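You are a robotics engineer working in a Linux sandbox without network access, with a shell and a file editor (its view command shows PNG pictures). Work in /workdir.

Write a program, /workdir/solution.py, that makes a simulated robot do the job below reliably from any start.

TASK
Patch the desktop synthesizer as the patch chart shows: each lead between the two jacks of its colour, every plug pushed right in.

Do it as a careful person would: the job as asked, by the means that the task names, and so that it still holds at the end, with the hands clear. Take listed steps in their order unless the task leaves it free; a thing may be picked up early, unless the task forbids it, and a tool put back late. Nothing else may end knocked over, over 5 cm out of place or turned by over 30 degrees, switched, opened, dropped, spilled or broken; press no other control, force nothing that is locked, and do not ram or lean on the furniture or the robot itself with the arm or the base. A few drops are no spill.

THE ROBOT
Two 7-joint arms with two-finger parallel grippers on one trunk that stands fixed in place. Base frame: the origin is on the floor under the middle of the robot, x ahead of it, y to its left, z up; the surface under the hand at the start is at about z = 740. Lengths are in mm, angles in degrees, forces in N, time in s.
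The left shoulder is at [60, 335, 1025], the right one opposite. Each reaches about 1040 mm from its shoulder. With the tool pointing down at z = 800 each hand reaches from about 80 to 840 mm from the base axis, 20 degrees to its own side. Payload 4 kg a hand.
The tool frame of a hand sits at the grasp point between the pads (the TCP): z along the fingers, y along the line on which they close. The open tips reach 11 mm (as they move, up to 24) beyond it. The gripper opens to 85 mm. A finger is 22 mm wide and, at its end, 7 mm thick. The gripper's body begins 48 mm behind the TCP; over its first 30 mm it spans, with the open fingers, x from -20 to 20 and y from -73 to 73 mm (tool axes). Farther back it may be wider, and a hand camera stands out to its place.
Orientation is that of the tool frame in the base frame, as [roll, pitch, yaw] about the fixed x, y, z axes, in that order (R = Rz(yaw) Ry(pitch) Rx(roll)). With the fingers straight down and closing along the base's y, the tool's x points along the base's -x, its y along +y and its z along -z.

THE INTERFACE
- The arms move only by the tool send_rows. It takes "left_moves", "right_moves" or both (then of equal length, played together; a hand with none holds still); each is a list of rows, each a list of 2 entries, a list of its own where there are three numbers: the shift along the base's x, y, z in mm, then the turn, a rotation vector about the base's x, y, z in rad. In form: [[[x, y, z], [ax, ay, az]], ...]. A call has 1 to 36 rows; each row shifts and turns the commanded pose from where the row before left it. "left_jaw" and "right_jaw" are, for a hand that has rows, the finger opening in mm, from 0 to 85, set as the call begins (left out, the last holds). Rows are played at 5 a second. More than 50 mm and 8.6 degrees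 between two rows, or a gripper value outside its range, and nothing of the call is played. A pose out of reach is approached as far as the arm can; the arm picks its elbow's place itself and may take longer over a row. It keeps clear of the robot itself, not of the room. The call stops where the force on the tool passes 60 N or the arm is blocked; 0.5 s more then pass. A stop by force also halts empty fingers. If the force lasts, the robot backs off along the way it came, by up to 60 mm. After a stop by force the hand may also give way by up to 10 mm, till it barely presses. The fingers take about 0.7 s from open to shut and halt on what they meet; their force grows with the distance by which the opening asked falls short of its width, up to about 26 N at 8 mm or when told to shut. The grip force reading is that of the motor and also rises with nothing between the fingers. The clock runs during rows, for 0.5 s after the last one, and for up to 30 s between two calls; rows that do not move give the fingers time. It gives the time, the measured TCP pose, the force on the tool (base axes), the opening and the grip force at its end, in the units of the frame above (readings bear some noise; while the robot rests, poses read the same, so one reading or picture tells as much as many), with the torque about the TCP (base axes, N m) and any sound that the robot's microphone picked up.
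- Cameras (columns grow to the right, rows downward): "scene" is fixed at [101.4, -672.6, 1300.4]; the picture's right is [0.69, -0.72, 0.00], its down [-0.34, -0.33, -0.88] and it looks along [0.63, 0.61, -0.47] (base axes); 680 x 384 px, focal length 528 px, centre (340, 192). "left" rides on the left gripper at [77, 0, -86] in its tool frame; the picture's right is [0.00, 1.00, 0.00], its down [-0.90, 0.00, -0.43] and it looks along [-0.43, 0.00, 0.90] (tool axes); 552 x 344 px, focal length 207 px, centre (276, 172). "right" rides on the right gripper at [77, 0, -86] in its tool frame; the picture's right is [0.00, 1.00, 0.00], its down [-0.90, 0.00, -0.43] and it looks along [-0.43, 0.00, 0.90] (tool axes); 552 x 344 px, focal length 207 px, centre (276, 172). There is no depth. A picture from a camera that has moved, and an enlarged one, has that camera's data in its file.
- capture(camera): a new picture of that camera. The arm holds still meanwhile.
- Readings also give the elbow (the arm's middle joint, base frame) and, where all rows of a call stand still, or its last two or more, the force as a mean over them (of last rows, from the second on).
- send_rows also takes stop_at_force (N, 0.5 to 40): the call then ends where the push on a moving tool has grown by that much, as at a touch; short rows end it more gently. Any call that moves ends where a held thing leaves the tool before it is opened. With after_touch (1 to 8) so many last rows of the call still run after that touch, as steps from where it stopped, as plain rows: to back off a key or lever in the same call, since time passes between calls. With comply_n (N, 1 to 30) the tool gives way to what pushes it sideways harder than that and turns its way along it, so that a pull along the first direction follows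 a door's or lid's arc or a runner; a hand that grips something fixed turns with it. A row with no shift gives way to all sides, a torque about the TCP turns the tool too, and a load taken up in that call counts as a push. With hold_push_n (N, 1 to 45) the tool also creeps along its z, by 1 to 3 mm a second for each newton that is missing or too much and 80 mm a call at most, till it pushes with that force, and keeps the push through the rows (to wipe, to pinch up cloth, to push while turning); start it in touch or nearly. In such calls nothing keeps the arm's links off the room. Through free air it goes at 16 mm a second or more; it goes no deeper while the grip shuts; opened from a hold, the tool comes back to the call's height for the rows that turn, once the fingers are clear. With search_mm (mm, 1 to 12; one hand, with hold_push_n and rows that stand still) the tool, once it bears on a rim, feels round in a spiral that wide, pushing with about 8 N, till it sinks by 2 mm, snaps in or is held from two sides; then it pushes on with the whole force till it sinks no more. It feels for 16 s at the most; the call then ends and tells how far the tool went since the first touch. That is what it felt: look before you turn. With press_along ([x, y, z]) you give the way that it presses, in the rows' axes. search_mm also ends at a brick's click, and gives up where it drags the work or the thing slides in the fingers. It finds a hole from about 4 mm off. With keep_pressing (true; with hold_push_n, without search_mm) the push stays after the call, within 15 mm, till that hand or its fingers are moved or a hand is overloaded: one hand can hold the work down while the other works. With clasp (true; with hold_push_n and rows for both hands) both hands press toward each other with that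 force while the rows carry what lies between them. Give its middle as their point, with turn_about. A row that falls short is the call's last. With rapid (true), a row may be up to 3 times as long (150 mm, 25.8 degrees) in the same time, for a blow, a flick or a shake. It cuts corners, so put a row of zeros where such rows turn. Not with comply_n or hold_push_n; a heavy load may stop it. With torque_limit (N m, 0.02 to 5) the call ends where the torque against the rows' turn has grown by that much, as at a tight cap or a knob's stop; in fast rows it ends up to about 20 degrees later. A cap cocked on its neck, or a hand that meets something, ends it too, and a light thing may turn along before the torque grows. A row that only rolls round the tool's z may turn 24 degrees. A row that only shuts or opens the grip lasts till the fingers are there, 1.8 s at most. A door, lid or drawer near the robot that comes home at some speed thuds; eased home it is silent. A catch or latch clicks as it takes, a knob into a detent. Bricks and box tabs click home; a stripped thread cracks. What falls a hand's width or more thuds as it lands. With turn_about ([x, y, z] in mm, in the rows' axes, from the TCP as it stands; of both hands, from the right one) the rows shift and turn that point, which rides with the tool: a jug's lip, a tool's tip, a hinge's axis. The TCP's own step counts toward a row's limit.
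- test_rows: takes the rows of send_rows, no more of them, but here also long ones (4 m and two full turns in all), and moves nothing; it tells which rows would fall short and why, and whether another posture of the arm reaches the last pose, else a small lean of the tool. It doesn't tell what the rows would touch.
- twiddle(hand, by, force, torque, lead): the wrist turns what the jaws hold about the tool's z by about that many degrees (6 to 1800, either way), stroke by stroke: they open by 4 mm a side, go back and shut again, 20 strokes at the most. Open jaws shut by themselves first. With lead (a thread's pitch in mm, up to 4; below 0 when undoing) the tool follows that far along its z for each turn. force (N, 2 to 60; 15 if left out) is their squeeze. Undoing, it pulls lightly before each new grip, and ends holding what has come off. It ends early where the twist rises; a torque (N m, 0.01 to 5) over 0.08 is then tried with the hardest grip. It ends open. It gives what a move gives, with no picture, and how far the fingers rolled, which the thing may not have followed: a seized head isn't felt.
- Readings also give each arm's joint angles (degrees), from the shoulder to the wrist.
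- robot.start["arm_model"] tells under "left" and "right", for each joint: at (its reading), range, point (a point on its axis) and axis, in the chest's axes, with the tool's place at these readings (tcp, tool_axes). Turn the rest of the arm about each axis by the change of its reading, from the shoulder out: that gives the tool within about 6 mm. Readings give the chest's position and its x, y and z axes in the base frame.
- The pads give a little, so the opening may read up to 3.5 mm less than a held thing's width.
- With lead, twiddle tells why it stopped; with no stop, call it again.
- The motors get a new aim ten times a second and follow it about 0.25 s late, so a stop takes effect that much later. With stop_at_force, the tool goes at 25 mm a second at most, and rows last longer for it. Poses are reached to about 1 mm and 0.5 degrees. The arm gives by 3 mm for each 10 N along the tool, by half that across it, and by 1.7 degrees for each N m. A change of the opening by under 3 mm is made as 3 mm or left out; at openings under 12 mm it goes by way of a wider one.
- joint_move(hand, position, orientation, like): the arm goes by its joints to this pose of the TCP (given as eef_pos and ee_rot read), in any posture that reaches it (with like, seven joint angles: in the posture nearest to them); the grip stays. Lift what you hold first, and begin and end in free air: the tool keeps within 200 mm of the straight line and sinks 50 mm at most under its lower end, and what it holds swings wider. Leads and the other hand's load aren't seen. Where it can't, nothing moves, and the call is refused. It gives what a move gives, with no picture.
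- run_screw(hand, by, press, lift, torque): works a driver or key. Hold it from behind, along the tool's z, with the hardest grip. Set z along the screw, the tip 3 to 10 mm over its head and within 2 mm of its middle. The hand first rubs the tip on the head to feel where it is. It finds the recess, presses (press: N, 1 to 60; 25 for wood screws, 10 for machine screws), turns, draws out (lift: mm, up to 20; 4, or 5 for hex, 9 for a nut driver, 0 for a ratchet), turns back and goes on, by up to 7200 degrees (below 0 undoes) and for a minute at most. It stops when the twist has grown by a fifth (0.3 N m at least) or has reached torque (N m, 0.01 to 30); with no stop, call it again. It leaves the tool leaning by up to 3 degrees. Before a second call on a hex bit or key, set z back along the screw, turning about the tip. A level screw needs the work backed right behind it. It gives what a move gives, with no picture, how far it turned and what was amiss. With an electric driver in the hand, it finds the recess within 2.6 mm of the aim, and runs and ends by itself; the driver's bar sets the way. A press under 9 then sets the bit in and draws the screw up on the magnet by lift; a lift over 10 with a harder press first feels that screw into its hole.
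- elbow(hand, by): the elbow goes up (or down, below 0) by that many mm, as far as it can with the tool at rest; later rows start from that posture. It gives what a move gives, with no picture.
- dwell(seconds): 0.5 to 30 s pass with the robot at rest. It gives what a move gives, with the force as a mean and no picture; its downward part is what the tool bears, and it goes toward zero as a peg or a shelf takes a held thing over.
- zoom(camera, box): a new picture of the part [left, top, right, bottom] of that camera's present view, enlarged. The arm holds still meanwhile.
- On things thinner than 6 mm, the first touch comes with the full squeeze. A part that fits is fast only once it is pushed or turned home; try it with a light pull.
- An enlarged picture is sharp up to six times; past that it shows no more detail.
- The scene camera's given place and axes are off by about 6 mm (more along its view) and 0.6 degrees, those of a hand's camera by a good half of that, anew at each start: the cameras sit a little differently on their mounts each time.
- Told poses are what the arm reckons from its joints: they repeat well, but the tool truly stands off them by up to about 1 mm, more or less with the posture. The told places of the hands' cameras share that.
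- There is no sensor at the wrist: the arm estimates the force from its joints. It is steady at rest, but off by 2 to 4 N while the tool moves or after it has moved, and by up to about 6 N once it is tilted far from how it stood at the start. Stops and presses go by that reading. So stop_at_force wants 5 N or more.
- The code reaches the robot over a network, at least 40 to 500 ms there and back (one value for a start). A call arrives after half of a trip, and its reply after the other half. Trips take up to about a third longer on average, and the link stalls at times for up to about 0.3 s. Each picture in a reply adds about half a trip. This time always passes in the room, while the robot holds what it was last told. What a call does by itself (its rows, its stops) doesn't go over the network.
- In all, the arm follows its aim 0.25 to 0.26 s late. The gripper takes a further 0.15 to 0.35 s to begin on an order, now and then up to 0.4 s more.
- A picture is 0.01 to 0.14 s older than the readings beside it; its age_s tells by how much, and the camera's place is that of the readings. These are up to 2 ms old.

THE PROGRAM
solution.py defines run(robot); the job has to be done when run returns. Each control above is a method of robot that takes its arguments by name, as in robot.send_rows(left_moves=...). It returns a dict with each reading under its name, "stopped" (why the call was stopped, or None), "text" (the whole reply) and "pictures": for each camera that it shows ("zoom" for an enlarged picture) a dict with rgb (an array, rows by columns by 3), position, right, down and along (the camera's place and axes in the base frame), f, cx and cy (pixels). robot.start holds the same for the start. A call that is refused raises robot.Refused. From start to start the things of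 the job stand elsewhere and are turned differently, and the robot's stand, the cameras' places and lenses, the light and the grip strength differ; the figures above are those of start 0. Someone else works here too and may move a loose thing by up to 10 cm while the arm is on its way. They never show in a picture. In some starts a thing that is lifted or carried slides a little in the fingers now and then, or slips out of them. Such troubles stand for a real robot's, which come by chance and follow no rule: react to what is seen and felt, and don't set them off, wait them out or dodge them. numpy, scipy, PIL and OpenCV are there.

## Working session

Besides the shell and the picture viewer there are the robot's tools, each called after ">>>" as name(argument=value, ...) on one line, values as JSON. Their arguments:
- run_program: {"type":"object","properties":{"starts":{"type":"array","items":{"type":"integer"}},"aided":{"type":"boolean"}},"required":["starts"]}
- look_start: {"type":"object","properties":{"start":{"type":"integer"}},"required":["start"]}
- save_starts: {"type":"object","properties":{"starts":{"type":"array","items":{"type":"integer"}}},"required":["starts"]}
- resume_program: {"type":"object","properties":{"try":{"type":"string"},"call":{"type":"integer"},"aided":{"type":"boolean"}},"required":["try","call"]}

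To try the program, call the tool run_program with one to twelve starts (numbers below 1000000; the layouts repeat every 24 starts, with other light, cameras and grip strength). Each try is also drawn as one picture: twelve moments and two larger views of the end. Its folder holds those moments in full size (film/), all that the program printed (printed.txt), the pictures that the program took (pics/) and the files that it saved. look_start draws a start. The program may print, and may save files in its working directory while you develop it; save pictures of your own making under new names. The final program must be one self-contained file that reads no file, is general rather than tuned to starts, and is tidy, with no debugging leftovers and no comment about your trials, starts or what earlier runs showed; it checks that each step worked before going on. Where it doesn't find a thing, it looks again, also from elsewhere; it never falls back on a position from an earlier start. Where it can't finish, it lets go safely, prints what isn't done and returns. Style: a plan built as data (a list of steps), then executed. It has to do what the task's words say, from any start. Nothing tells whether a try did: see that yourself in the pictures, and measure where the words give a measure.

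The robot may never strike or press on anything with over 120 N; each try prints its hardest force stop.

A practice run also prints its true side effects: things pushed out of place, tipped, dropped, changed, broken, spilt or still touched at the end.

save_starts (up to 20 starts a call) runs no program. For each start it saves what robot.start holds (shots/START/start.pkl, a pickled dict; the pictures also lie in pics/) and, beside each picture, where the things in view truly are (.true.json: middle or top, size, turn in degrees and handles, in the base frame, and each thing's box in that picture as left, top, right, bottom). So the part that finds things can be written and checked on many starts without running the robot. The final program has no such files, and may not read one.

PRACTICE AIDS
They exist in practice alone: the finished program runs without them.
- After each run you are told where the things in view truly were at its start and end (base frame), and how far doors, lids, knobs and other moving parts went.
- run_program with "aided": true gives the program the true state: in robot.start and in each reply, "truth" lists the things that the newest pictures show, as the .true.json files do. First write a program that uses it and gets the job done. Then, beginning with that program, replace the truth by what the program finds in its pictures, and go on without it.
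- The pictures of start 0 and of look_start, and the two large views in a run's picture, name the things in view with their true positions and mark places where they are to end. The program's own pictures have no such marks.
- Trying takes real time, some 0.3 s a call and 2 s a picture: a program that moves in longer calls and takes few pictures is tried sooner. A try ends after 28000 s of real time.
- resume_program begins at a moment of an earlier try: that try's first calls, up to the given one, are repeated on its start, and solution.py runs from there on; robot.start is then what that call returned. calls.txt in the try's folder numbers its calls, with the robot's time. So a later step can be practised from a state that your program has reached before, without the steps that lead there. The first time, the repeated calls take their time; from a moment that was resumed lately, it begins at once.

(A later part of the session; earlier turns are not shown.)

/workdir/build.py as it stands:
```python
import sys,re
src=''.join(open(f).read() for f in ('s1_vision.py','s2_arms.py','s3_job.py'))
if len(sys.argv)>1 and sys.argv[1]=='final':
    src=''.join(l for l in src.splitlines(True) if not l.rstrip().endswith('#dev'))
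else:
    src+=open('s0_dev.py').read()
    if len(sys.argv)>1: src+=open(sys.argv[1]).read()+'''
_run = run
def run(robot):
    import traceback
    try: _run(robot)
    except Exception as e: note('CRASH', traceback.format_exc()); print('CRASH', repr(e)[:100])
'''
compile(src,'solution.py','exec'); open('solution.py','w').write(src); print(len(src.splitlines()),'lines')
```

```bash
cd /workdir; wc -l s*.py build.py; cat s3_job.py
```

```text
    70 s0_dev.py
   402 s1_vision.py
   171 s2_arms.py
   621 s3_job.py
  1295 solution.py
    14 build.py
  2573 total
# ---------------------------------------------------------------- the job

SETBACKS_PER_LEAD = 6

# How far a plug stands out of its jack: at the detent, at most when it is right in, and beyond doubt.
AT_DETENT, RIGHT_IN, SURELY_IN = 6.5, 1.2, 0.7

# From how far back and up a hand watches a dangling plug, one try after the other.
WATCHING = [(95, 100), (95, 50), (130, 130)]

# Where a plug comes down beside its jack, one try after the other, to get past the cables.
DESCENTS = [(-18, 0), (20, 0), (-10, -13), (-10, 13)]


class Job:
    """What is known of the scene, and the steps of the plan."""

    def __init__(self, robot):
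        self.arms = Arms(robot)
        self.centre, self.yaw = None, 0.
        self.patch, self.paper = {}, {}
        self.lying = {}             # colour: its plugs, where they were last seen
        self.lead = None            # the colour being worked on
        self.held = {}              # hand: its Grip
        self.plugged = {}           # jack: how far its plug stands out
        self.rechecked = set()      # jacks whose plugs were looked at a second time from close by
        self.setbacks = Counter()

    @property
    def jacks(self):
        return self.centre + JACKS @ about_z(self.yaw).T

    @property
    def empty(self):
        return [jack for jack in range(len(JACKS)) if jack not in self.plugged]

    def is_in(self, jack):
        return self.plugged.get(jack, np.inf) < RIGHT_IN

    def near_synth(self, x, y, z):
        return self.centre + about_z(self.yaw) @ [x, y, z]

    def drop_to(self, point):
        """How far the panel, board or table under a point is below the panel."""
        x, y, _ = abs((point - self.centre) @ about_z(self.yaw))
        return 0. if x < 95 and y < 190 else PANEL_OVER_BOARD if x < 162 and y < 442 else PANEL_OVER_TABLE

    def maps(self, views, colour):
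        return [(view, colour_map(view, colour, self.paper[view.hand])) for view in views]

    def go(self, ways, *pace, **options):
        if not self.arms.move(ways, *pace, **options):
            raise Trouble('a hand did not get where it was sent')

    def both(self, pose_of, **options):
        self.arms.move({hand: [pose_of(side)] for hand, side in SIDE.items()}, **options)

    def rest(self, hand):
        return np.array([540., 0.6 * self.centre[1] + 270 * SIDE[hand], self.centre[2] + 220]), leaning(0, 25)

    def turning_place(self, hand, y, height):
        """Where a hand rolls over between its two ways of working, camera on top and camera underneath."""
        return np.array([560, y, self.centre[2] + height]), scooping(-55 * SIDE[hand], 50)

    def park(self, hand):
        arms = self.arms
        position, axes = arms.pose(hand)
        raised = within_reach(hand, np.r_[position[:2], max(position[2], self.centre[2] + 170)], axes)
        rolled = [self.turning_place(hand, position[1], 220)] if axes[2, 0] > 0 else []
        if not arms.move({hand: [raised, *rolled, self.rest(hand)]}) or arms.is_wound_up(hand):
            arms.unwind(hand, *self.rest(hand))

    # ---- looking the scene over

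    def find_synth(self):
        arms = self.arms
        for hand, side in SIDE.items():
            if arms.is_wound_up(hand):
                arms.unwind(hand, [500, 60 + 270 * side, 1080], leaning(0, 15))
        for x, spread, z in ((560, 200, 1020), (600, 130, 1100), (520, 280, 1100)):
            self.both(lambda side: ([x, 60 + spread * side, z], leaning(0, 15)), jaws={'left': 85, 'right': 85})
            pose = find_panel([arms.look(hand) for hand in SIDE])
            if pose:
                self.centre, self.yaw = pose
                return
        raise Trouble('the synthesizer was not found')

    def read_the_chart(self):
        readings = []
        for x, y, z, size in ((-70, 130, 300, 400), (-50, 100, 280, 480), (-90, 170, 330, 560)):
            self.both(lambda side: (self.near_synth(x, y * side, z), leaning(-10 * side, 45)))
            for hand in SIDE:
                found = read_chart(self.arms.look(hand, self.near_synth(265, 0, 80), size))
                if found:
                    readings.append(found[0])
                    self.paper[hand] = found[1]
            note('chart', readings, self.paper)  #dev
            if readings and len(self.paper) == 2 and readings.count(readings[-1]) >= 2:
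                self.patch = readings[-1]
                return
        raise Trouble('the chart could not be read')

    def over_leads(self, side):
        return self.near_synth(-20, 345 * side, 130), scooping(-72 * side, 55)

    def measure_jacks(self):
        arms = self.arms

        def pictures(pose_of, size):
            self.both(pose_of)
            return [arms.look(hand, self.near_synth(-35, 70 * side, 0), size) for hand, side in SIDE.items()]

        for shift in (0, -20, 20):
            views = pictures(lambda side: (self.near_synth(shift - 60, 110 * side, 100), leaning(0, 12)), 170)
            pose = find_jack_rows(views, self.centre, self.yaw, self.empty)
            if not pose:
                continue
            views += pictures(lambda side: (self.near_synth(shift - 90, 100 * side, 95), leaning(-25 * side)), 150)
            views += pictures(lambda side: (self.near_synth(shift - 40, 190 * side, 130), scooping(-75 * side, 60)), 200)
            self.both(self.over_leads)
            fingers = [arms.look(hand, arms.pose(hand)[0] + 8 * arms.pose(hand)[1][:, 0], 80) for hand in SIDE]
            fit = adjust(views, fingers, *pose)
            if fit:
                self.centre, self.yaw, arms.error = fit
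                return
        raise Trouble('the jacks were not found')

    def look_for(self, colours, pose_of, y, drops):
        """Notes the plugs that lie about y to either side of the synthesizer, so far below its panel."""
        self.both(pose_of)
        found = {colour: [] for colour in colours}
        for hand, side in SIDE.items():
            view = self.arms.look(hand, self.near_synth(0, y * side, -drops[0]), 240)
            for colour in colours:
                maps = self.maps([view], colour)
                for drop in drops:
                    plugs = lying_plugs(maps, self.near_synth(0, y * side, RADIUS - drop), 210, 130)
                    found[colour] += [plug for plug in plugs if self.drop_to(plug.centre) == drop]
        note('lying', {c: [(p.centre.round(), round(p.score, 2)) for p in found[c]] for c in found})  #dev
        self.lying.update({colour: sorted(plugs, key=lambda p: -p.score)[:2] for colour, plugs in found.items() if plugs})
        self.arms.move({hand: [self.rest(hand)] for hand in SIDE})

    def find_leads(self):
        self.look_for(self.patch, self.over_leads, 280, [PANEL_OVER_BOARD])

    def search(self, colour):
        """Looks for a lead beside the synthesizer, on and before it, and farther out."""
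        drops = [PANEL_OVER_BOARD, PANEL_OVER_TABLE, 0.]
        for pose_of, y in ((self.over_leads, 280),
                           (lambda side: (self.near_synth(-50, 110 * side, 230), leaning(0, 12)), 90),
                           (lambda side: (self.near_synth(-120, 400 * side, 200), leaning(25 * side, 25)), 500)):
            self.look_for([colour], pose_of, y, drops)
            if colour in self.lying:
                return
        raise Trouble(f'the {colour} lead was not found')

    def follow_synth(self):
        """Checks that the jacks are still where they were, and finds them anew if not."""
        views = [self.arms.look(hand, self.near_synth(-35, 0, 0), 260) for hand in SIDE]
        pose = find_jack_rows(views, self.centre, self.yaw, self.empty)
        if not pose:
            rough = find_panel([self.arms.look(hand) for hand in SIDE])
            pose = rough and find_jack_rows(views, np.r_[rough[0][:2], self.centre[2]], rough[1], self.empty)
        pose = pose and settle(views, *pose, self.empty)
        note('follow', pose and (pose[0] - self.centre, pose[1] - self.yaw))  #dev
        if pose and np.abs(pose[0] + JACKS @ about_z(pose[1]).T - self.jacks).max() > 2:
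            say('SYNTH', (pose[0] - self.centre)[:2].round(), round(pose[1] - self.yaw, 1))  #dev
            self.centre, self.yaw = pose

    # ---- taking a lead in both hands

    def holds_plug(self, hand):
        return 9 < self.arms.width(hand) < 14

    def check_grips(self):
        if not all(map(self.holds_plug, self.held)):
            raise Trouble(f'a {self.lead} plug is not in the fingers')

    def grasp(self, hand, plug, backward, dip):
        """Grasp of a lying plug along or against its pin, turned as far as the reach asks: (turn, pose, grip)."""
        radial = bearing(plug.centre - SHOULDER[hand])
        off = (bearing(plug.axis) + 180 * backward - radial + 180) % 360 - 180
        for turn in range(0, 60, 3):
            azimuth = radial + off - np.sign(off) * turn
            axes, ahead = scooping(azimuth, dip), heading(azimuth)
            position = plug.centre - RADIUS * UP - 4.5 * ahead - axes @ FINGER_CORNER
            if abs(off) - turn < 112 and stretch(hand, position, axes) < LONGEST_REACH:
                break
        behind = [plug.centre - step * ahead for step in (40, 80, 120)]
        if dip == SLANT and any(self.drop_to(point) < self.drop_to(plug.centre) - 20 for point in behind):
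            turn += 90
        grip = Grip((plug.centre - UP - position) @ axes, (-ahead if backward else ahead) @ axes, dip == SLANT)
        return turn, (position, axes), grip

    def approach(self, hand, position, axes):
        hover = position - 55 * axes[:, 2] + 15 * UP
        return [self.turning_place(hand, position[1], 200), within_reach(hand, hover + 90 * UP, axes), (hover, axes)]

    def choose_grasp(self, plugs):
        """Prefers a plug whose twin has room to roll, a grip to plug in from, and fingers that need not turn the plug."""
        choices = []
        for plug in plugs:
            crowded = any(np.linalg.norm(twin.centre - other.centre) < 55
                          for twin in plugs if twin is not plug for others in self.lying.values() for other in others)
            for hand, side in SIDE.items():
                across = side * (plug.centre[1] - self.centre[1]) < 0
                for style in ((False, SLANT), (False, 65), (True, 65)):
                    turn, pose, grip = self.grasp(hand, plug, *style)
                    choices.append((turn + 30 * (not grip.handy) + 40 * crowded + 25 * across, hand, plug, style, pose))
        for _, hand, plug, style, pose in sorted(choices, key=lambda choice: choice[0])[:6]:
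            if self.arms.can_reach(hand, self.approach(hand, *pose) + [pose]):
                return hand, plug, style
        raise Trouble(f'the {self.lead} lead is out of reach')

    def pick(self, colour):
        """Takes a plug and whisks it up over its twin, before that can roll into another lead."""
        arms = self.arms
        if colour not in self.lying:
            self.search(colour)
        plugs = self.lying.pop(colour)
        hand, plug, style = self.choose_grasp(plugs)
        to_twin = sum(other.centre - plug.centre for other in plugs) * [1, 1, 0]
        self.go({hand: self.approach(hand, *self.grasp(hand, plug, *style)[1])}, jaws={hand: 30})
        seen = lying_plugs(self.maps([arms.look(hand, plug.centre, 90)], colour), plug.centre, 25, 25)
        seen = [p for p in seen if np.linalg.norm(p.centre - plug.centre) < 20 and p.axis @ plug.axis > 0.9]
        note('pick', colour, hand, style, plug, seen)  #dev
        if not seen:
            raise Trouble(f'the {colour} plug is no longer where it was seen')
        turn, (position, axes), self.held[hand] = self.grasp(hand, seen[0], *style)
        self.go({hand: [(position + 18 * UP, axes), (position - 0.3 * UP, axes)]}, 12, 2)
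        level, aside = scooping(bearing(axes[:, 2])), to_twin + 70 * plug.axis
        lift = [within_reach(hand, position + height * UP + share * aside, between(axes, level, share))
                for height, share in ((100, 0.15), (200, 0.45), (320, 1), (420, 1))]
        arms.send({hand: [STILL] + arms.rows_through({hand: lift}, 145, 1, 25)[hand]}, {hand: 0}, rapid=True)
        self.check_grips()
        arms.move({hand: [self.turning_place(hand, position[1], 410), self.hang_pose(hand)]}, easing=5)

    def hang_point(self, hand):
        return np.array([self.centre[0] - 130, np.clip(self.centre[1] + 100 * SIDE[hand], -250, 250), self.centre[2] + 130])

    def hang_pose(self, hand):
        """Pose at which the free plug dangles at the hang point, given how the cable leaves the hand."""
        azimuth, grip = -25 * SIDE[hand], self.held[hand]
        axes = leaning(azimuth)
        cable = -axes @ grip.axis
        bend = (np.degrees(np.arctan2(cable @ heading(azimuth), -cable[2])) + 90) % 360 - 90
        out, down = (np.interp(bend, (-90, 0, 90, 180), arc) for arc in ((-90, 0, 90, 50), (335, 389, 335, 272)))
        return self.hang_point(hand) + [-out, 0, down] - axes @ grip.centre, axes

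    def catch_pose(self, hand, point, back=0., up=0.):
        azimuth = -52 * SIDE[hand]
        return point - leaning(azimuth) @ UPRIGHT.centre - back * heading(azimuth) + up * UP, leaning(azimuth)

    def watch_hanging(self, colour, guess):
        """The plug that dangles near the guess, once it has stopped swinging."""
        last, misses = None, 0
        for count in range(12):
            self.arms.wait(0.5 if last else 2.5 + 2 * misses)
            self.check_grips()
            plug = hanging_plug(self.maps([self.arms.look(hand, guess, 150) for hand in SIDE], colour), guess)
            note('hanging', colour, plug, 'off', plug.centre - guess)  #dev
            if plug.score > 0.35 and last and np.linalg.norm(plug.centre - last.centre) < 2:
                if count > 4: say('swing', count)  #dev
                return plug
            last, misses = (plug, misses) if plug.score > 0.35 else (None, misses + 1)
            if misses > 3:
                break
        raise Trouble(f'the hanging {colour} plug was not seen at rest')

    def catch(self, colour):
        arms = self.arms
        holder, = self.held
        hand, hanging = OTHER[holder], self.hang_pose(holder)
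        if not arms.is_at(holder, *hanging):
            arms.move({holder: [hanging]}, easing=5)
        guess = self.hang_point(holder) + arms.pose(holder)[0] - hanging[0]
        back, up = WATCHING[self.setbacks[colour] % len(WATCHING)]
        self.go({hand: [self.catch_pose(hand, guess, back, up)]}, jaws={hand: 46})
        plug = self.watch_hanging(colour, guess)
        self.go({hand: [self.catch_pose(hand, plug.centre, 45, 10), self.catch_pose(hand, plug.centre)]}, 25)
        arms.grip(hand, 0)
        position, axes = arms.pose(hand)
        self.held[hand] = Grip((plug.centre - position) @ axes * [1, 0, 1], unit(plug.axis @ axes * [1, 0, 1]), True)
< truncated lines 292-319 >
...fset from a jack."""
        grip = grip or self.held[hand]
        tip = grip.centre + TO_TIP * grip.axis
        for turn in range(20, 51, 5):
            axes = leaning(-turn * SIDE[hand], np.degrees(np.arctan2(grip.axis[0], grip.axis[2])))
            if stretch(hand, self.jacks[jack] - axes @ tip, axes) < 690:
                break
        return self.jacks[jack] + offset - axes @ tip, axes

    def depth(self, hand, jack):
        return (self.over(hand, jack, 0)[0] - self.arms.pose(hand)[0])[2]

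    def waiting_way(self, hand, jack, busy):
        """Way to where a hand holds its plug while the other hand works at the busy jack."""
        apart = self.jacks[jack] - self.jacks[busy]
        aside = np.array([0, SIDE[hand] * max(0, 170 - abs(apart[1])), 0])
        waiting = aside + UP * np.sqrt(max(215 ** 2 - np.sum((apart + aside) ** 2), 60 ** 2))
        return [self.over(hand, jack, offset, UPRIGHT) for offset in (aside + [-30, 0, 200], aside + 180 * UP, waiting)]

    def twin(self, jack):
        return sum(self.patch[self.lead]) - jack

    def hand_for(self, jack):
        twin = self.twin(jack)
        return 'left' if (jack % 10, jack) < (twin % 10, twin) else 'right'

    def bring(self, hand, jack):
        """Brings a plug over its jack so that the slack falls backward."""
        if len(self.held) == 2:
            self.go({hand: [self.over(hand, jack, offset) for offset in ([-20, 0, 200], 130 * UP, 10 * UP)],
                     OTHER[hand]: self.waiting_way(OTHER[hand], self.twin(jack), jack)}, 36)
            return
        behind = max(b for b in range(0, 61, 15) if not b or stretch(hand, *self.over(hand, jack, [b, 0, 70])) < LONGEST_REACH)
        offsets = [behind, 30 * SIDE[hand], 130], [behind, 0, 70], [0, 0, 50], [0, 0, 10]
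        self.go({hand: [self.over(hand, jack, offset) for offset in offsets]}, 28, 2)

    def find_hole(self, hand, jack):
        """Lowers the pin into the jack, feeling round where it meets the rim; tells whether it is in."""
        arms = self.arms
        for width, sweep in ((6, []), (9, [[-12, 0, 10], [-12, 0, 2], [6, 0, 2], [0, 0, 3]])):
            if sweep:
                arms.move({hand: [self.over(hand, jack, offset) for offset in [10 * UP] + sweep]}, 5, 1)
            arms.move({hand: [self.over(hand, jack, -16 * UP)]}, 2, 1, stop_at_force=8)
            touched = self.depth(hand, jack)
            say('', self.lead[:2] + hand[0], round(touched))  #dev
            if touched > 5:
                return True
            arms.send({hand: [STILL] * 6}, hold_push_n=9, search_mm=width, press_along=[0, 0, -1])
            say('s', round(self.depth(hand, jack)))  #dev
            self.check_grips()
            if self.depth(hand, jack) > 6:
                return True
        return False

    def round_plug(self, hand, jack):
        """Pose that has the fingers high on the body of the plug that stands in a jack."""
        return self.over(hand, jack, (self.plugged[jack] - PIN) * UP, UPRIGHT)

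    def regrip(self, hand, jack):
        """Shuts the loosened fingers on the plug that stands in a jack, so that nothing strains it sideways."""
        arms = self.arms
        position, axes = self.round_plug(hand, jack)
        position += axes[:, 1] * np.clip((arms.pose(hand)[0] - position) @ axes[:, 1], -1, 1)
        arms.move({hand: [(position, axes)]}, 5, 1)
        arms.grip(hand, 0)
        self.held[hand] = UPRIGHT
        if arms.width(hand) < RADIUS:
            del self.plugged[jack]
        self.check_grips()

    def push(self, hand, jack, lean):
        """Pushes slowly harder till the plug has snapped in and bears firmly, then eases off.

        The arm bends outward under load, so the push leans toward the shoulder.
        """
        arms = self.arms
        way = lean * unit((SHOULDER[hand] - self.jacks[jack]) * [1, 1, 0]) - UP
        start, travel = arms.pose(hand)[0], 0
        for step in (round(self.plugged.get(jack, AT_DETENT)) + 10, 4, 4, 4):
            arms.shift(hand, [way] * step)
            travel += step
            say('p' + 'xS'[arms.snapped] + str(round(arms.reading[hand + '_force'][2])))  #dev
            if arms.reading[hand + '_force'][2] > (14 if arms.snapped else 26):
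                break
        twitch(self)  #dev
        sunk = (start - arms.pose(hand)[0])[2] - 1
        arms.shift(hand, [(-travel * way - sunk * UP) / 3] * 3)

    def stands_out(self, hand, jack, unseen):
        out = rim_height(self.arms.look(hand, self.jacks[jack] + 18 * UP, 70), self.jacks[jack])
        true = [t['centre'][2] - 809 for t in keep.truth or [] if 'plug' in t['name'] and np.linalg.norm(t['centre'][:2] - self.jacks[jack][:2]) < 6]  #dev
        say(('h?' if out is None else f'h{out:.1f}') + (f'({true[0]:.0f})' if true and true[0] else ''))  #dev
        return unseen if out is None else max(out, 0)

    def loosen(self, hand, jack):
        """Loosens the fingers and gauges the plug; where its rim is hidden, the snap has to tell."""
        self.arms.grip(hand, LOOSE)
        self.plugged[jack] = min(self.stands_out(hand, jack, 0 if self.arms.snapped else RIGHT_IN), AT_DETENT)

    def askew(self, hand, jack, surely):
        """The trouble of a plug that won't go in; the hand takes it out of the cables."""
        self.lift_clear(hand, self.over(hand, jack, 130 * UP)[0])
        self.held[hand] = self.held[hand]._replace(handy=not surely)
        return Trouble(f'the {self.lead} plug did not go into its jack')

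    def insert(self, hand, jack):
        """Finds the jack from just above it and pushes the plug in; the fingers loosen only once it stays there."""
        self.check_grips()
        self.arms.snapped = False
        self.arms.look(hand, self.jacks[jack] + 15 * UP, 90)  #dev
        if not self.find_hole(hand, jack):
            raise self.askew(hand, jack, self.setbacks[self.lead] % 2)
        self.push(hand, jack, 0.28)
        if self.arms.snapped or self.stands_out(hand, jack, np.inf) < AT_DETENT + 1:
            self.loosen(hand, jack)

    def press(self, hand, jack):
        """Pushes a plug that stands out once more, from a fresh grip."""
        if self.plugged.get(jack, 0) > SURELY_IN:
            say('RE')  #dev
            self.regrip(hand, jack)
            self.arms.snapped = False
            self.push(hand, jack, 0.22)
            self.loosen(hand, jack)

    def draw_out(self, hand, jack):
        if jack in self.plugged:
            self.regrip(hand, jack)
            del self.plugged[jack]
        self.arms.move({hand: [self.over(hand, jack, 15 * UP)]}, 4, 1)
        self.check_grips()

    def work_home(self, hand, jack):
        """A plug that won't go right in has a cable under it: it is drawn out and comes down another way."""
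        self.press(hand, jack)
        for x, y in DESCENTS:
            if self.is_in(jack):
                break
            say('AGAIN', x, y)  #dev
            self.draw_out(hand, jack)
            self.arms.move({hand: [self.over(hand, jack, 75 * UP)]}, 12, 1, stop_at_force=6)
            offsets = [x, y, -self.depth(hand, jack)], [x, y, 8], [0, 0, 8]
            self.arms.move({hand: [self.over(hand, jack, offset) for offset in offsets]}, 10, 1)
            self.insert(hand, jack)
            self.press(hand, jack)
        if jack not in self.plugged:
            raise self.askew(hand, jack, True)
        self.let_go(hand)

    def lift_clear(self, hand, position):
        """Raises a hand out of the cables, easing off any that it catches."""
        arms = self.arms
        axes = arms.pose(hand)[1]
        ahead = unit(axes[:, 2] * [1, 1, 0])
        for ease in (15 * ahead - 8 * UP, -20 * ahead - 8 * UP, 20 * axes[:, 1] - 8 * UP, -20 * axes[:, 1] - 8 * UP):
            arms.move({hand: [(position, axes)]}, 25, 1, stop_at_force=6)
            if np.linalg.norm(arms.pose(hand)[0] - position) < 18:
                return
            say('CAUGHT', round(arms.pose(hand)[0][2] - self.centre[2]))  #dev
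            arms.move({hand: [(arms.pose(hand)[0] + ease, axes)]}, 12, 1)
        arms.move({hand: [(position, axes)]}, 10, 1)

    def let_go(self, hand):
        self.arms.grip(hand, 20)
        self.held.pop(hand, None)
        position, axes = self.arms.pose(hand)
        self.lift_clear(hand, position + 120 * UP - 70 * axes[:, 2] * [1, 1, 0])
        self.park(hand)

    def plug_in(self, colour, jack):
        if len(self.held) == 1 and self.setbacks[colour]:
            self.follow_synth()
        hand = self.hand_for(jack) if len(self.held) == 2 else next(iter(self.held))
        self.bring(hand, jack)
        self.insert(hand, jack)
        self.work_home(hand, jack)

    # ---- putting things right

    def reach_for(self, hand, jack):
        """Puts a hand's fingers round the plug that stands in a jack."""
        position, axes = self.round_plug(hand, jack)
        back = axes[:, 2] * [1, 1, 0]
        self.go({hand: [(position + 150 * UP - 110 * back, axes), (position + 50 * UP - 55 * back, axes)]}, jaws={hand: 22})
        self.held[hand] = UPRIGHT
        self.go({hand: [(position, axes)]}, 5, 1, stop_at_force=14)

    def reseat(self, colour, jack):
        hand = self.hand_for(jack)
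        say('', 'RESEAT', jack)  #dev
        self.reach_for(hand, jack)
        self.plugged[jack] = min(self.stands_out(hand, jack, self.plugged[jack]), AT_DETENT)
        self.rechecked.add(jack)
        self.work_home(hand, jack)

    def unplug(self, colour, jack):
        """Draws a lead out again whose other end is loose, or askew in the other hand, to catch that end anew."""
        hand = OTHER[next(iter(self.held))] if self.held else self.hand_for(jack)
        say('', 'UNPLUG', jack)  #dev
        if self.held:
            self.arms.move({OTHER[hand]: self.waiting_way(OTHER[hand], self.twin(jack), jack)[1:]}, 36)
        self.reach_for(hand, jack)
        self.draw_out(hand, jack)
        height = 150 if len(self.held) == 2 else 400
        self.lift_clear(hand, within_reach(hand, *self.over(hand, jack, [-0.15 * height, 0, height]))[0])

    def inspect(self):
        """Looks at all plugs once more, from four sides."""
        views = []
        for x, y, z, azimuth in ((-70, 150, 130, -40), (-120, 110, 130, -10)):
            self.both(lambda side: (self.near_synth(x, y * side, z), leaning(azimuth * side)))
            views += [self.arms.look(hand, self.near_synth(-35, 70 * side, 15), 170) for hand, side in SIDE.items()]
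        self.follow_synth()
        self.arms.move({hand: [self.rest(hand)] for hand in SIDE})
        bare = {jack for view in views for jack in spot_jacks(view, self.jacks, 3)}
        for jack in list(self.plugged):
            seen = sorted(out for out in (rim_height(view, self.jacks[jack]) for view in views) if out is not None)
            note('inspect', jack, np.round(seen, 1), jack in bare)  #dev
            if jack in bare and not seen:
                del self.plugged[jack]
            elif seen and seen[(len(seen) - 1) // 2] > RIGHT_IN and jack not in self.rechecked:
                self.plugged[jack] = min(seen[(len(seen) - 1) // 2], AT_DETENT)

    def put_down(self):
        """Lays the lead in the hands down beside the synthesizer, or lets go of it if its other end is in."""
        if len(self.held) == 2:
            self.both(lambda side: (self.near_synth(-125, 75 * side, 15), leaning(-30 * side)))
        for hand in list(self.held):
            if len(self.held) == 1 and not any(jack in self.plugged for jack in self.patch[self.lead]):
                self.arms.move({hand: [(self.near_synth(-40, 300 * SIDE[hand], z), leaning(0)) for z in (380, 30)]}, 25)
            self.let_go(hand)

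    def recover(self):
        """After a setback: frees the hands that hold nothing of use, and gives a lead up after too many."""
        self.setbacks[self.lead] += 1
        for hand in SIDE:
            if hand in self.held and not self.holds_plug(hand):
                self.arms.grip(hand, 30)
                del self.held[hand]
                position, axes = self.arms.pose(hand)
                self.lift_clear(hand, position - 60 * axes[:, 2])
            if hand not in self.held:
                self.park(hand)
        if self.setbacks[self.lead] >= SETBACKS_PER_LEAD:
            self.put_down()

    # ---- the plan

    def unfinished(self):
        return [colour for colour, jacks in self.patch.items() if not all(map(self.is_in, jacks))]

    def turn_of(self, colour):
        """Leads that are begun come first, then the others as they lie clockwise round the synthesizer."""
        in_hand, begun = self.held and colour == self.lead, set(self.patch[colour]) & set(self.plugged)
        angles = [-bearing(plug.centre - self.centre) % 360 for plug in self.lying.get(colour, [])]
        return not in_hand, not begun, min(angles, default=360)

    def steps_for(self, colour):
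        jacks = self.patch[colour]
        empty = [jack for jack in jacks if jack not in self.plugged]
        grips = list(self.held.values()) if colour == self.lead else []
        steps, in_hand = [], len(grips)
        if len(empty) == 1 and not any(grip.handy for grip in grips):
            steps, in_hand, empty = [('unplug', colour, sum(jacks) - empty[0])], in_hand + 1, jacks
        if empty == jacks:
            steps += [('pick', colour), ('catch', colour)][in_hand:] + [('make_ready', colour)]
        steps += [('plug_in', colour, jack) for jack in empty]
        return steps + [('reseat', colour, jack) for jack in jacks if jack not in empty and not self.is_in(jack)]

    def plan(self):
        """The steps that remain, as (action, arguments)."""
        steps = [step for colour in sorted(self.unfinished(), key=self.turn_of)
                 if self.setbacks[colour] < SETBACKS_PER_LEAD for step in self.steps_for(colour)]
        return steps + [('inspect',)] if steps else []


SURVEY = [('find_synth',), ('read_the_chart',), ('measure_jacks',), ('find_leads',)]


def execute(job, plan):
    """Carries the steps out in their order; tells whether all of them worked."""
    try:
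        for action, *arguments in plan:
            checkpoint(job, [(action, *arguments)])  #dev
            job.lead = arguments[0] if arguments else None
            getattr(job, action)(*arguments)
    except Trouble as trouble:
        print('Setback:', trouble)
        note('SETBACK', trouble)  #dev
        return False
    return True


def run(robot):
    robot = Counted(robot)  #dev
    job = Job(robot)
    if resumed(job):  #dev
        SURVEY.clear()  #dev
    if not execute(job, SURVEY):
        print('Not done: no lead is patched.')
        return
    while plan := job.plan():
        if execute(job, plan):
            job.setbacks.update(job.unfinished())
        else:
            job.recover()
    left = job.unfinished()
    print('Not done: ' + ', '.join(left) if left else 'All leads are patched.')
    finish()  #dev
```

```bash
cd /workdir; cat s2_arms.py; cat s0_dev.py; cat build.py
```

```text
# ---------------------------------------------------------------- the arms

SIDE = {'left': 1, 'right': -1}
OTHER = {'left': 'right', 'right': 'left'}
SHOULDER = {hand: np.array([60., 335. * side, 1025.]) for hand, side in SIDE.items()}
POSTURE = [-10, 35, -50, 95, 45, 55, 130]
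WRIST_BEHIND_TCP, LONGEST_REACH = 309.5, 712.0
CAMERA = np.array([77., 0., -86.])
CAMERA_AXES = np.array([[0, -.903, -.429], [1, 0, 0], [0, -.429, .903]])
STILL = [[0, 0, 0], [0, 0, 0]]

# A plug is held aslant of the fingers, so that its cable clears the palm and its pin the fingertips.
SLANT = 35.0
PIN_WAY = np.array([np.sin(np.radians(SLANT)), 0, np.cos(np.radians(SLANT))])
BESIDE_PIN = np.array([PIN_WAY[2], 0, -PIN_WAY[0]])
FINGER_CORNER = np.array([-11., 0., 24.])

# A plug in the tool's axes, and whether it can be plugged in from that grip.
Grip = namedtuple('Grip', 'centre axis handy')
UPRIGHT = Grip(22 * PIN_WAY - 11.5 * BESIDE_PIN, PIN_WAY, True)

# An opening that frees a plug and lets no cable in beside it.
LOOSE = 17


class Trouble(Exception):
    """A step did not work out."""


def tool_axes(z, x):
    z = unit(z)
    x = unit(x - z * (x @ z))
    return np.stack([x, np.cross(z, x), z], 1)


def leaning(azimuth, lean=SLANT):
    """Fingers down, leaning so that they point toward the azimuth, the camera underneath."""
    lean = np.radians(lean)
    return tool_axes(heading(azimuth) * np.sin(lean) - UP * np.cos(lean), -UP)


def scooping(azimuth, dip=SLANT):
    """Fingers toward the azimuth and dipping by so much, the camera on top."""
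    dip = np.radians(dip)
    return tool_axes(heading(azimuth) * np.cos(dip) - UP * np.sin(dip), UP)


def between(first, second, share):
    """Axes part of the way from one to the other: the fingers swing straight while the tool rolls about them."""
    swing = Rotation.align_vectors([second[:, 2]], [first[:, 2]])[0]
    roll = Rotation.from_matrix(first.T @ swing.as_matrix().T @ second)
    swing, roll = (Rotation.from_rotvec(share * turn.as_rotvec()).as_matrix() for turn in (swing, roll))
    return swing @ first @ roll


def stretch(hand, position, axes):
    """Distance from the shoulder to the wrist at this pose of the tool."""
    return np.linalg.norm(position - WRIST_BEHIND_TCP * axes[:, 2] - SHOULDER[hand])


def within_reach(hand, position, axes):
    """The pose, drawn level toward the shoulder as far as the arm's reach asks."""
    arm = position - WRIST_BEHIND_TCP * axes[:, 2] - SHOULDER[hand]
    level, room = arm * [1, 1, 0], np.sqrt(max(LONGEST_REACH ** 2 - arm[2] ** 2, 0))
    return position - max(0, np.linalg.norm(level) - room) * unit(level), axes


class Arms:
    """Moves the hands and takes their pictures."""

    def __init__(self, robot):
        self.robot, self.reading = robot, robot.start
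        self.error = {hand: np.zeros(9) for hand in SIDE}
        self.lens = robot.start['pictures']
        self.snapped = False

    def pose(self, hand):
        return (self.reading[hand + '_eef_pos'] + self.error[hand][6:],
                Rotation.from_euler('xyz', self.reading[hand + '_ee_rot'], degrees=True).as_matrix())

    def width(self, hand):
        return self.reading[hand + '_width']

    def send(self, rows, jaws=None, **options):
        options.update({hand + '_moves': moves for hand, moves in rows.items()})
        options.update({hand + '_jaw': width for hand, width in (jaws or {}).items()})
        self.reading = self.robot.send_rows(**options)
        self.snapped = self.heard('snap') or self.snapped
        report(self.reading, rows)  #dev
        if self.heard('pop'): say('POP')  #dev
        if self.heard('thud'): say('THUD')  #dev

    def grip(self, hand, width):
        self.send({hand: [STILL]}, {hand: width})

    def shift(self, hand, steps):
        self.send({hand: [[step.tolist(), [0, 0, 0]] for step in steps]})

    def wait(self, seconds):
        self.reading = self.robot.dwell(seconds=seconds)

    def rows_through(self, ways, speed, easing, turning=8.3):
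        """Rows that take the hands through their poses together, averaged over so many rows."""
        ways = {hand: [self.pose(hand), *way] for hand, way in ways.items()}
        places = {hand: np.array([p for p, _ in way], float) for hand, way in ways.items()}
        turns = {hand: Rotation.from_matrix([axes for _, axes in way]) for hand, way in ways.items()}
        legs = [np.linalg.norm(np.diff(p, axis=0), axis=1) / speed for p in places.values()]
        legs += [np.degrees((r[1:] * r[:-1].inv()).magnitude()) / turning for r in turns.values()]
        knots = np.r_[0, np.cumsum(np.max(legs, 0) + 1e-6)]
        times = np.pad(np.linspace(0, knots[-1], int(np.ceil(knots[-1])) + 1), easing - 1, 'edge')
        windows = np.lib.stride_tricks.sliding_window_view(times, easing)
        rows = {}
        for hand in ways:
            shifts = np.diff([np.interp(windows, knots, p).mean(1) for p in places[hand].T]).T
            axes = Rotation.concatenate([Slerp(knots, turns[hand])(window).mean() for window in windows])
            rows[hand] = np.stack([shifts, (axes[1:] * axes[:-1].inv()).as_rotvec()], 1).tolist()
        return rows

    def move(self, ways, speed=48., easing=3, jaws=None, **options):
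        """Takes each hand through its list of (position, axes); tells whether all arrived."""
        rows = self.rows_through(ways, speed, easing)
        for first in range(0, len(next(iter(rows.values()))), 36):
            self.send({hand: moves[first:first + 36] for hand, moves in rows.items()}, jaws, **options)
            if self.reading['stopped']:
                return False
        return all(self.is_at(hand, *way[-1]) for hand, way in ways.items())

    def can_reach(self, hand, way):
        rows = self.rows_through({hand: way}, 150, 1, 25)[hand][:36]
        return 'fall short' not in self.robot.test_rows(**{hand + '_moves': rows})['text']

    def heard(self, sound):
        return any(line.startswith('heard') and sound in line for line in self.reading['text'].splitlines())

    def is_wound_up(self, hand):
        return np.abs(np.subtract(self.reading[hand + '_joint angles'], POSTURE)).max() > 100

    def is_at(self, hand, position, axes):
        here, turned = self.pose(hand)
        return np.linalg.norm(here - position) < 4 and Rotation.from_matrix(turned @ axes.T).magnitude() < 0.05

    def unwind(self, hand, position, axes):
        """Goes to a pose in free air by the joints, into the usual posture."""
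        try:
            self.reading = self.robot.joint_move(
                hand=hand, position=list(map(float, position)), like=POSTURE,
                orientation=Rotation.from_matrix(axes).as_euler('xyz', degrees=True).tolist())
            report(self.reading, [hand], 'unwind')  #dev
        except self.robot.Refused:
            note('unwind refused')  #dev
            self.move({hand: [(position, axes)]})

    def look(self, hand, point=None, size=None):
        """A picture from a hand: the whole view, or enlarged to so many mm about a point."""
        if point is None:
            reply = self.robot.capture(camera=hand)
            picture = reply['pictures'][hand]
        else:
            position, axes = self.pose(hand)
            lens = self.lens[hand]
            middle = np.array([lens['cx'], lens['cy']])
            q = ((point - position) @ axes - CAMERA) @ CAMERA_AXES
            depth = max(q[2], 1.)
            half = middle * np.clip(lens['f'] * size / depth / 2 / middle[1], 1 / 6, 1)
            pixel = np.clip(middle + lens['f'] * q[:2] / depth, half, 2 * middle - half)
            reply = self.robot.zoom(camera=hand, box=[int(v) for v in (*(pixel - half), *(pixel + half))])
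            picture = reply['pictures']['zoom']
        keep(picture, hand, self, reply)  #dev
        return View(picture, hand, self.pose(hand), self.error[hand])




import pickle, time, builtins
np.set_printoptions(precision=2, suppress=True, linewidth=250)
_LOG = open('log.txt', 'w', buffering=1); _T0 = time.time(); _PICS = []; _SAY = []; _STEP = ['']
def note(*a):
    if a and isinstance(a[0], str) and a[0] == '=====': _STEP[0] = ' '.join(map(str, a[1:]))
    builtins.print(*a, file=_LOG)
def say(*a, end=''): _SAY.append(' '.join(map(str, a))); note('SAY', *a)
def report(r, hands, tag=''):
    extra = [l for l in r['text'].split('\n') if l and not l.startswith(('left_', 'right_', 'time', 'chest', 'left joints', 'right joints'))]
    for h in hands:
        note(' ', tag, 't', r['time'], 'R', round(time.time() - _T0, 1), h[0], r[h + '_eef_pos'], r[h + '_ee_rot'], 'F', r[h + '_force'], 'w', r[h + '_width'], 'q', [round(q) for q in r[h + '_joint angles']])
    if r['stopped'] or extra: note('   !!', r['stopped'], extra)
def keep(picture, hand, arms, reply):
    meta = {k: v for k, v in picture.items() if k != 'rgb'}
    _PICS.append(dict(pic=meta, png=cv2.imencode('.png', picture['rgb'])[1], hand=hand, mount=arms.error[hand].copy(), step=_STEP[0],
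                      poses={h: arms.pose(h) for h in SIDE}, widths={h: arms.width(h) for h in SIDE}, truth=reply.get('truth'), time=reply.get('time')))
    with open('views.pkl', 'ab') as f: pickle.dump(_PICS.pop(), f)
    keep.truth = reply.get('truth')
    keep.n = getattr(keep, 'n', -1) + 1
    note('  pic', keep.n, hand, 'real', round(time.time() - _T0))
def finish():
    note('SUMMARY', ' '.join(_SAY), 'real', round(time.time() - _T0))

RESUME = None
class Counted:
    def __init__(self, robot): self._r = robot; self.n = 0; self.start = robot.start; self.Refused = robot.Refused
    def __getattr__(self, name):
        f = getattr(self._r, name)
        def call(**k):
            self.n += 1
            return f(**k)
        return call
def checkpoint(job, plan):
    if time.time() - _T0 > 4200: finish(); raise RuntimeError('dev time limit')
    note('=====', *plan[0]); note('call', job.arms.robot.n)
    state = {k: v for k, v in job.__dict__.items() if k != 'arms'}
    def plain(x):
        if isinstance(x, (Plug, Grip)): return (type(x).__name__, *x)
        if isinstance(x, Counter): return x
        if isinstance(x, dict): return {k: plain(v) for k, v in x.items()}
        if isinstance(x, list): return [plain(v) for v in x]
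        return x
    lens = {h: {k: l[k] for k in ('f', 'cx', 'cy')} for h, l in job.arms.lens.items()}
    with open('states.pkl', 'ab') as f: pickle.dump((job.arms.robot.n, plain(state), job.arms.error, lens, plan), f)
def resumed(job):
    if not RESUME: return None
    def back(x):
        if isinstance(x, tuple) and x and isinstance(x[0], str) and x[0] in ('Plug', 'Grip'): return globals()[x[0]](*x[1:])
        if isinstance(x, Counter): return x
        if isinstance(x, dict): return {k: back(v) for k, v in x.items()}
        if isinstance(x, list): return [back(v) for v in x]
        return x
    with open(f'/workdir/runs/{RESUME[0]}/states.pkl', 'rb') as f:
        while True:
            n, state, mount, lens, plan = pickle.load(f)
            if n == RESUME[1]: break
    job.__dict__.update(back(state)); job.arms.error = mount; job.arms.lens = lens; job.arms.robot.n = n
    job.arms.wait(0.5)
    return plan
def twitch(job):
    if 'truth' not in job.arms.robot.start or not job.lying: return
    now = [t for t in job.arms.robot.capture(camera='scene')['truth'] if 'plug' in t['name'] and t['name'].split()[0] in job.lying]
    for t in now:
        old = [o for o in getattr(twitch, 'was', []) if o['name'] == t['name'] and np.linalg.norm(np.subtract(o['centre'], t['centre'])) < 19]
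        if old:
            d, a = np.linalg.norm(np.subtract(old[0]['centre'], t['centre'])), abs((old[0]['yaw'] - t['yaw'] + 180) % 360 - 180)
            if d > 1.8 or a > 3: say(f"TW({t['name'][:2]} {d:.0f} {a:.0f})")
    twitch.was = now
import sys,re
src=''.join(open(f).read() for f in ('s1_vision.py','s2_arms.py','s3_job.py'))
if len(sys.argv)>1 and sys.argv[1]=='final':
    src=''.join(l for l in src.splitlines(True) if not l.rstrip().endswith('#dev'))
else:
    src+=open('s0_dev.py').read()
    if len(sys.argv)>1: src+=open(sys.argv[1]).read()+'''
_run = run
def run(robot):
    import traceback
    try: _run(robot)
    except Exception as e: note('CRASH', traceback.format_exc()); print('CRASH', repr(e)[:100])
'''
compile(src,'solution.py','exec'); open('solution.py','w').write(src); print(len(src.splitlines()),'lines')
```

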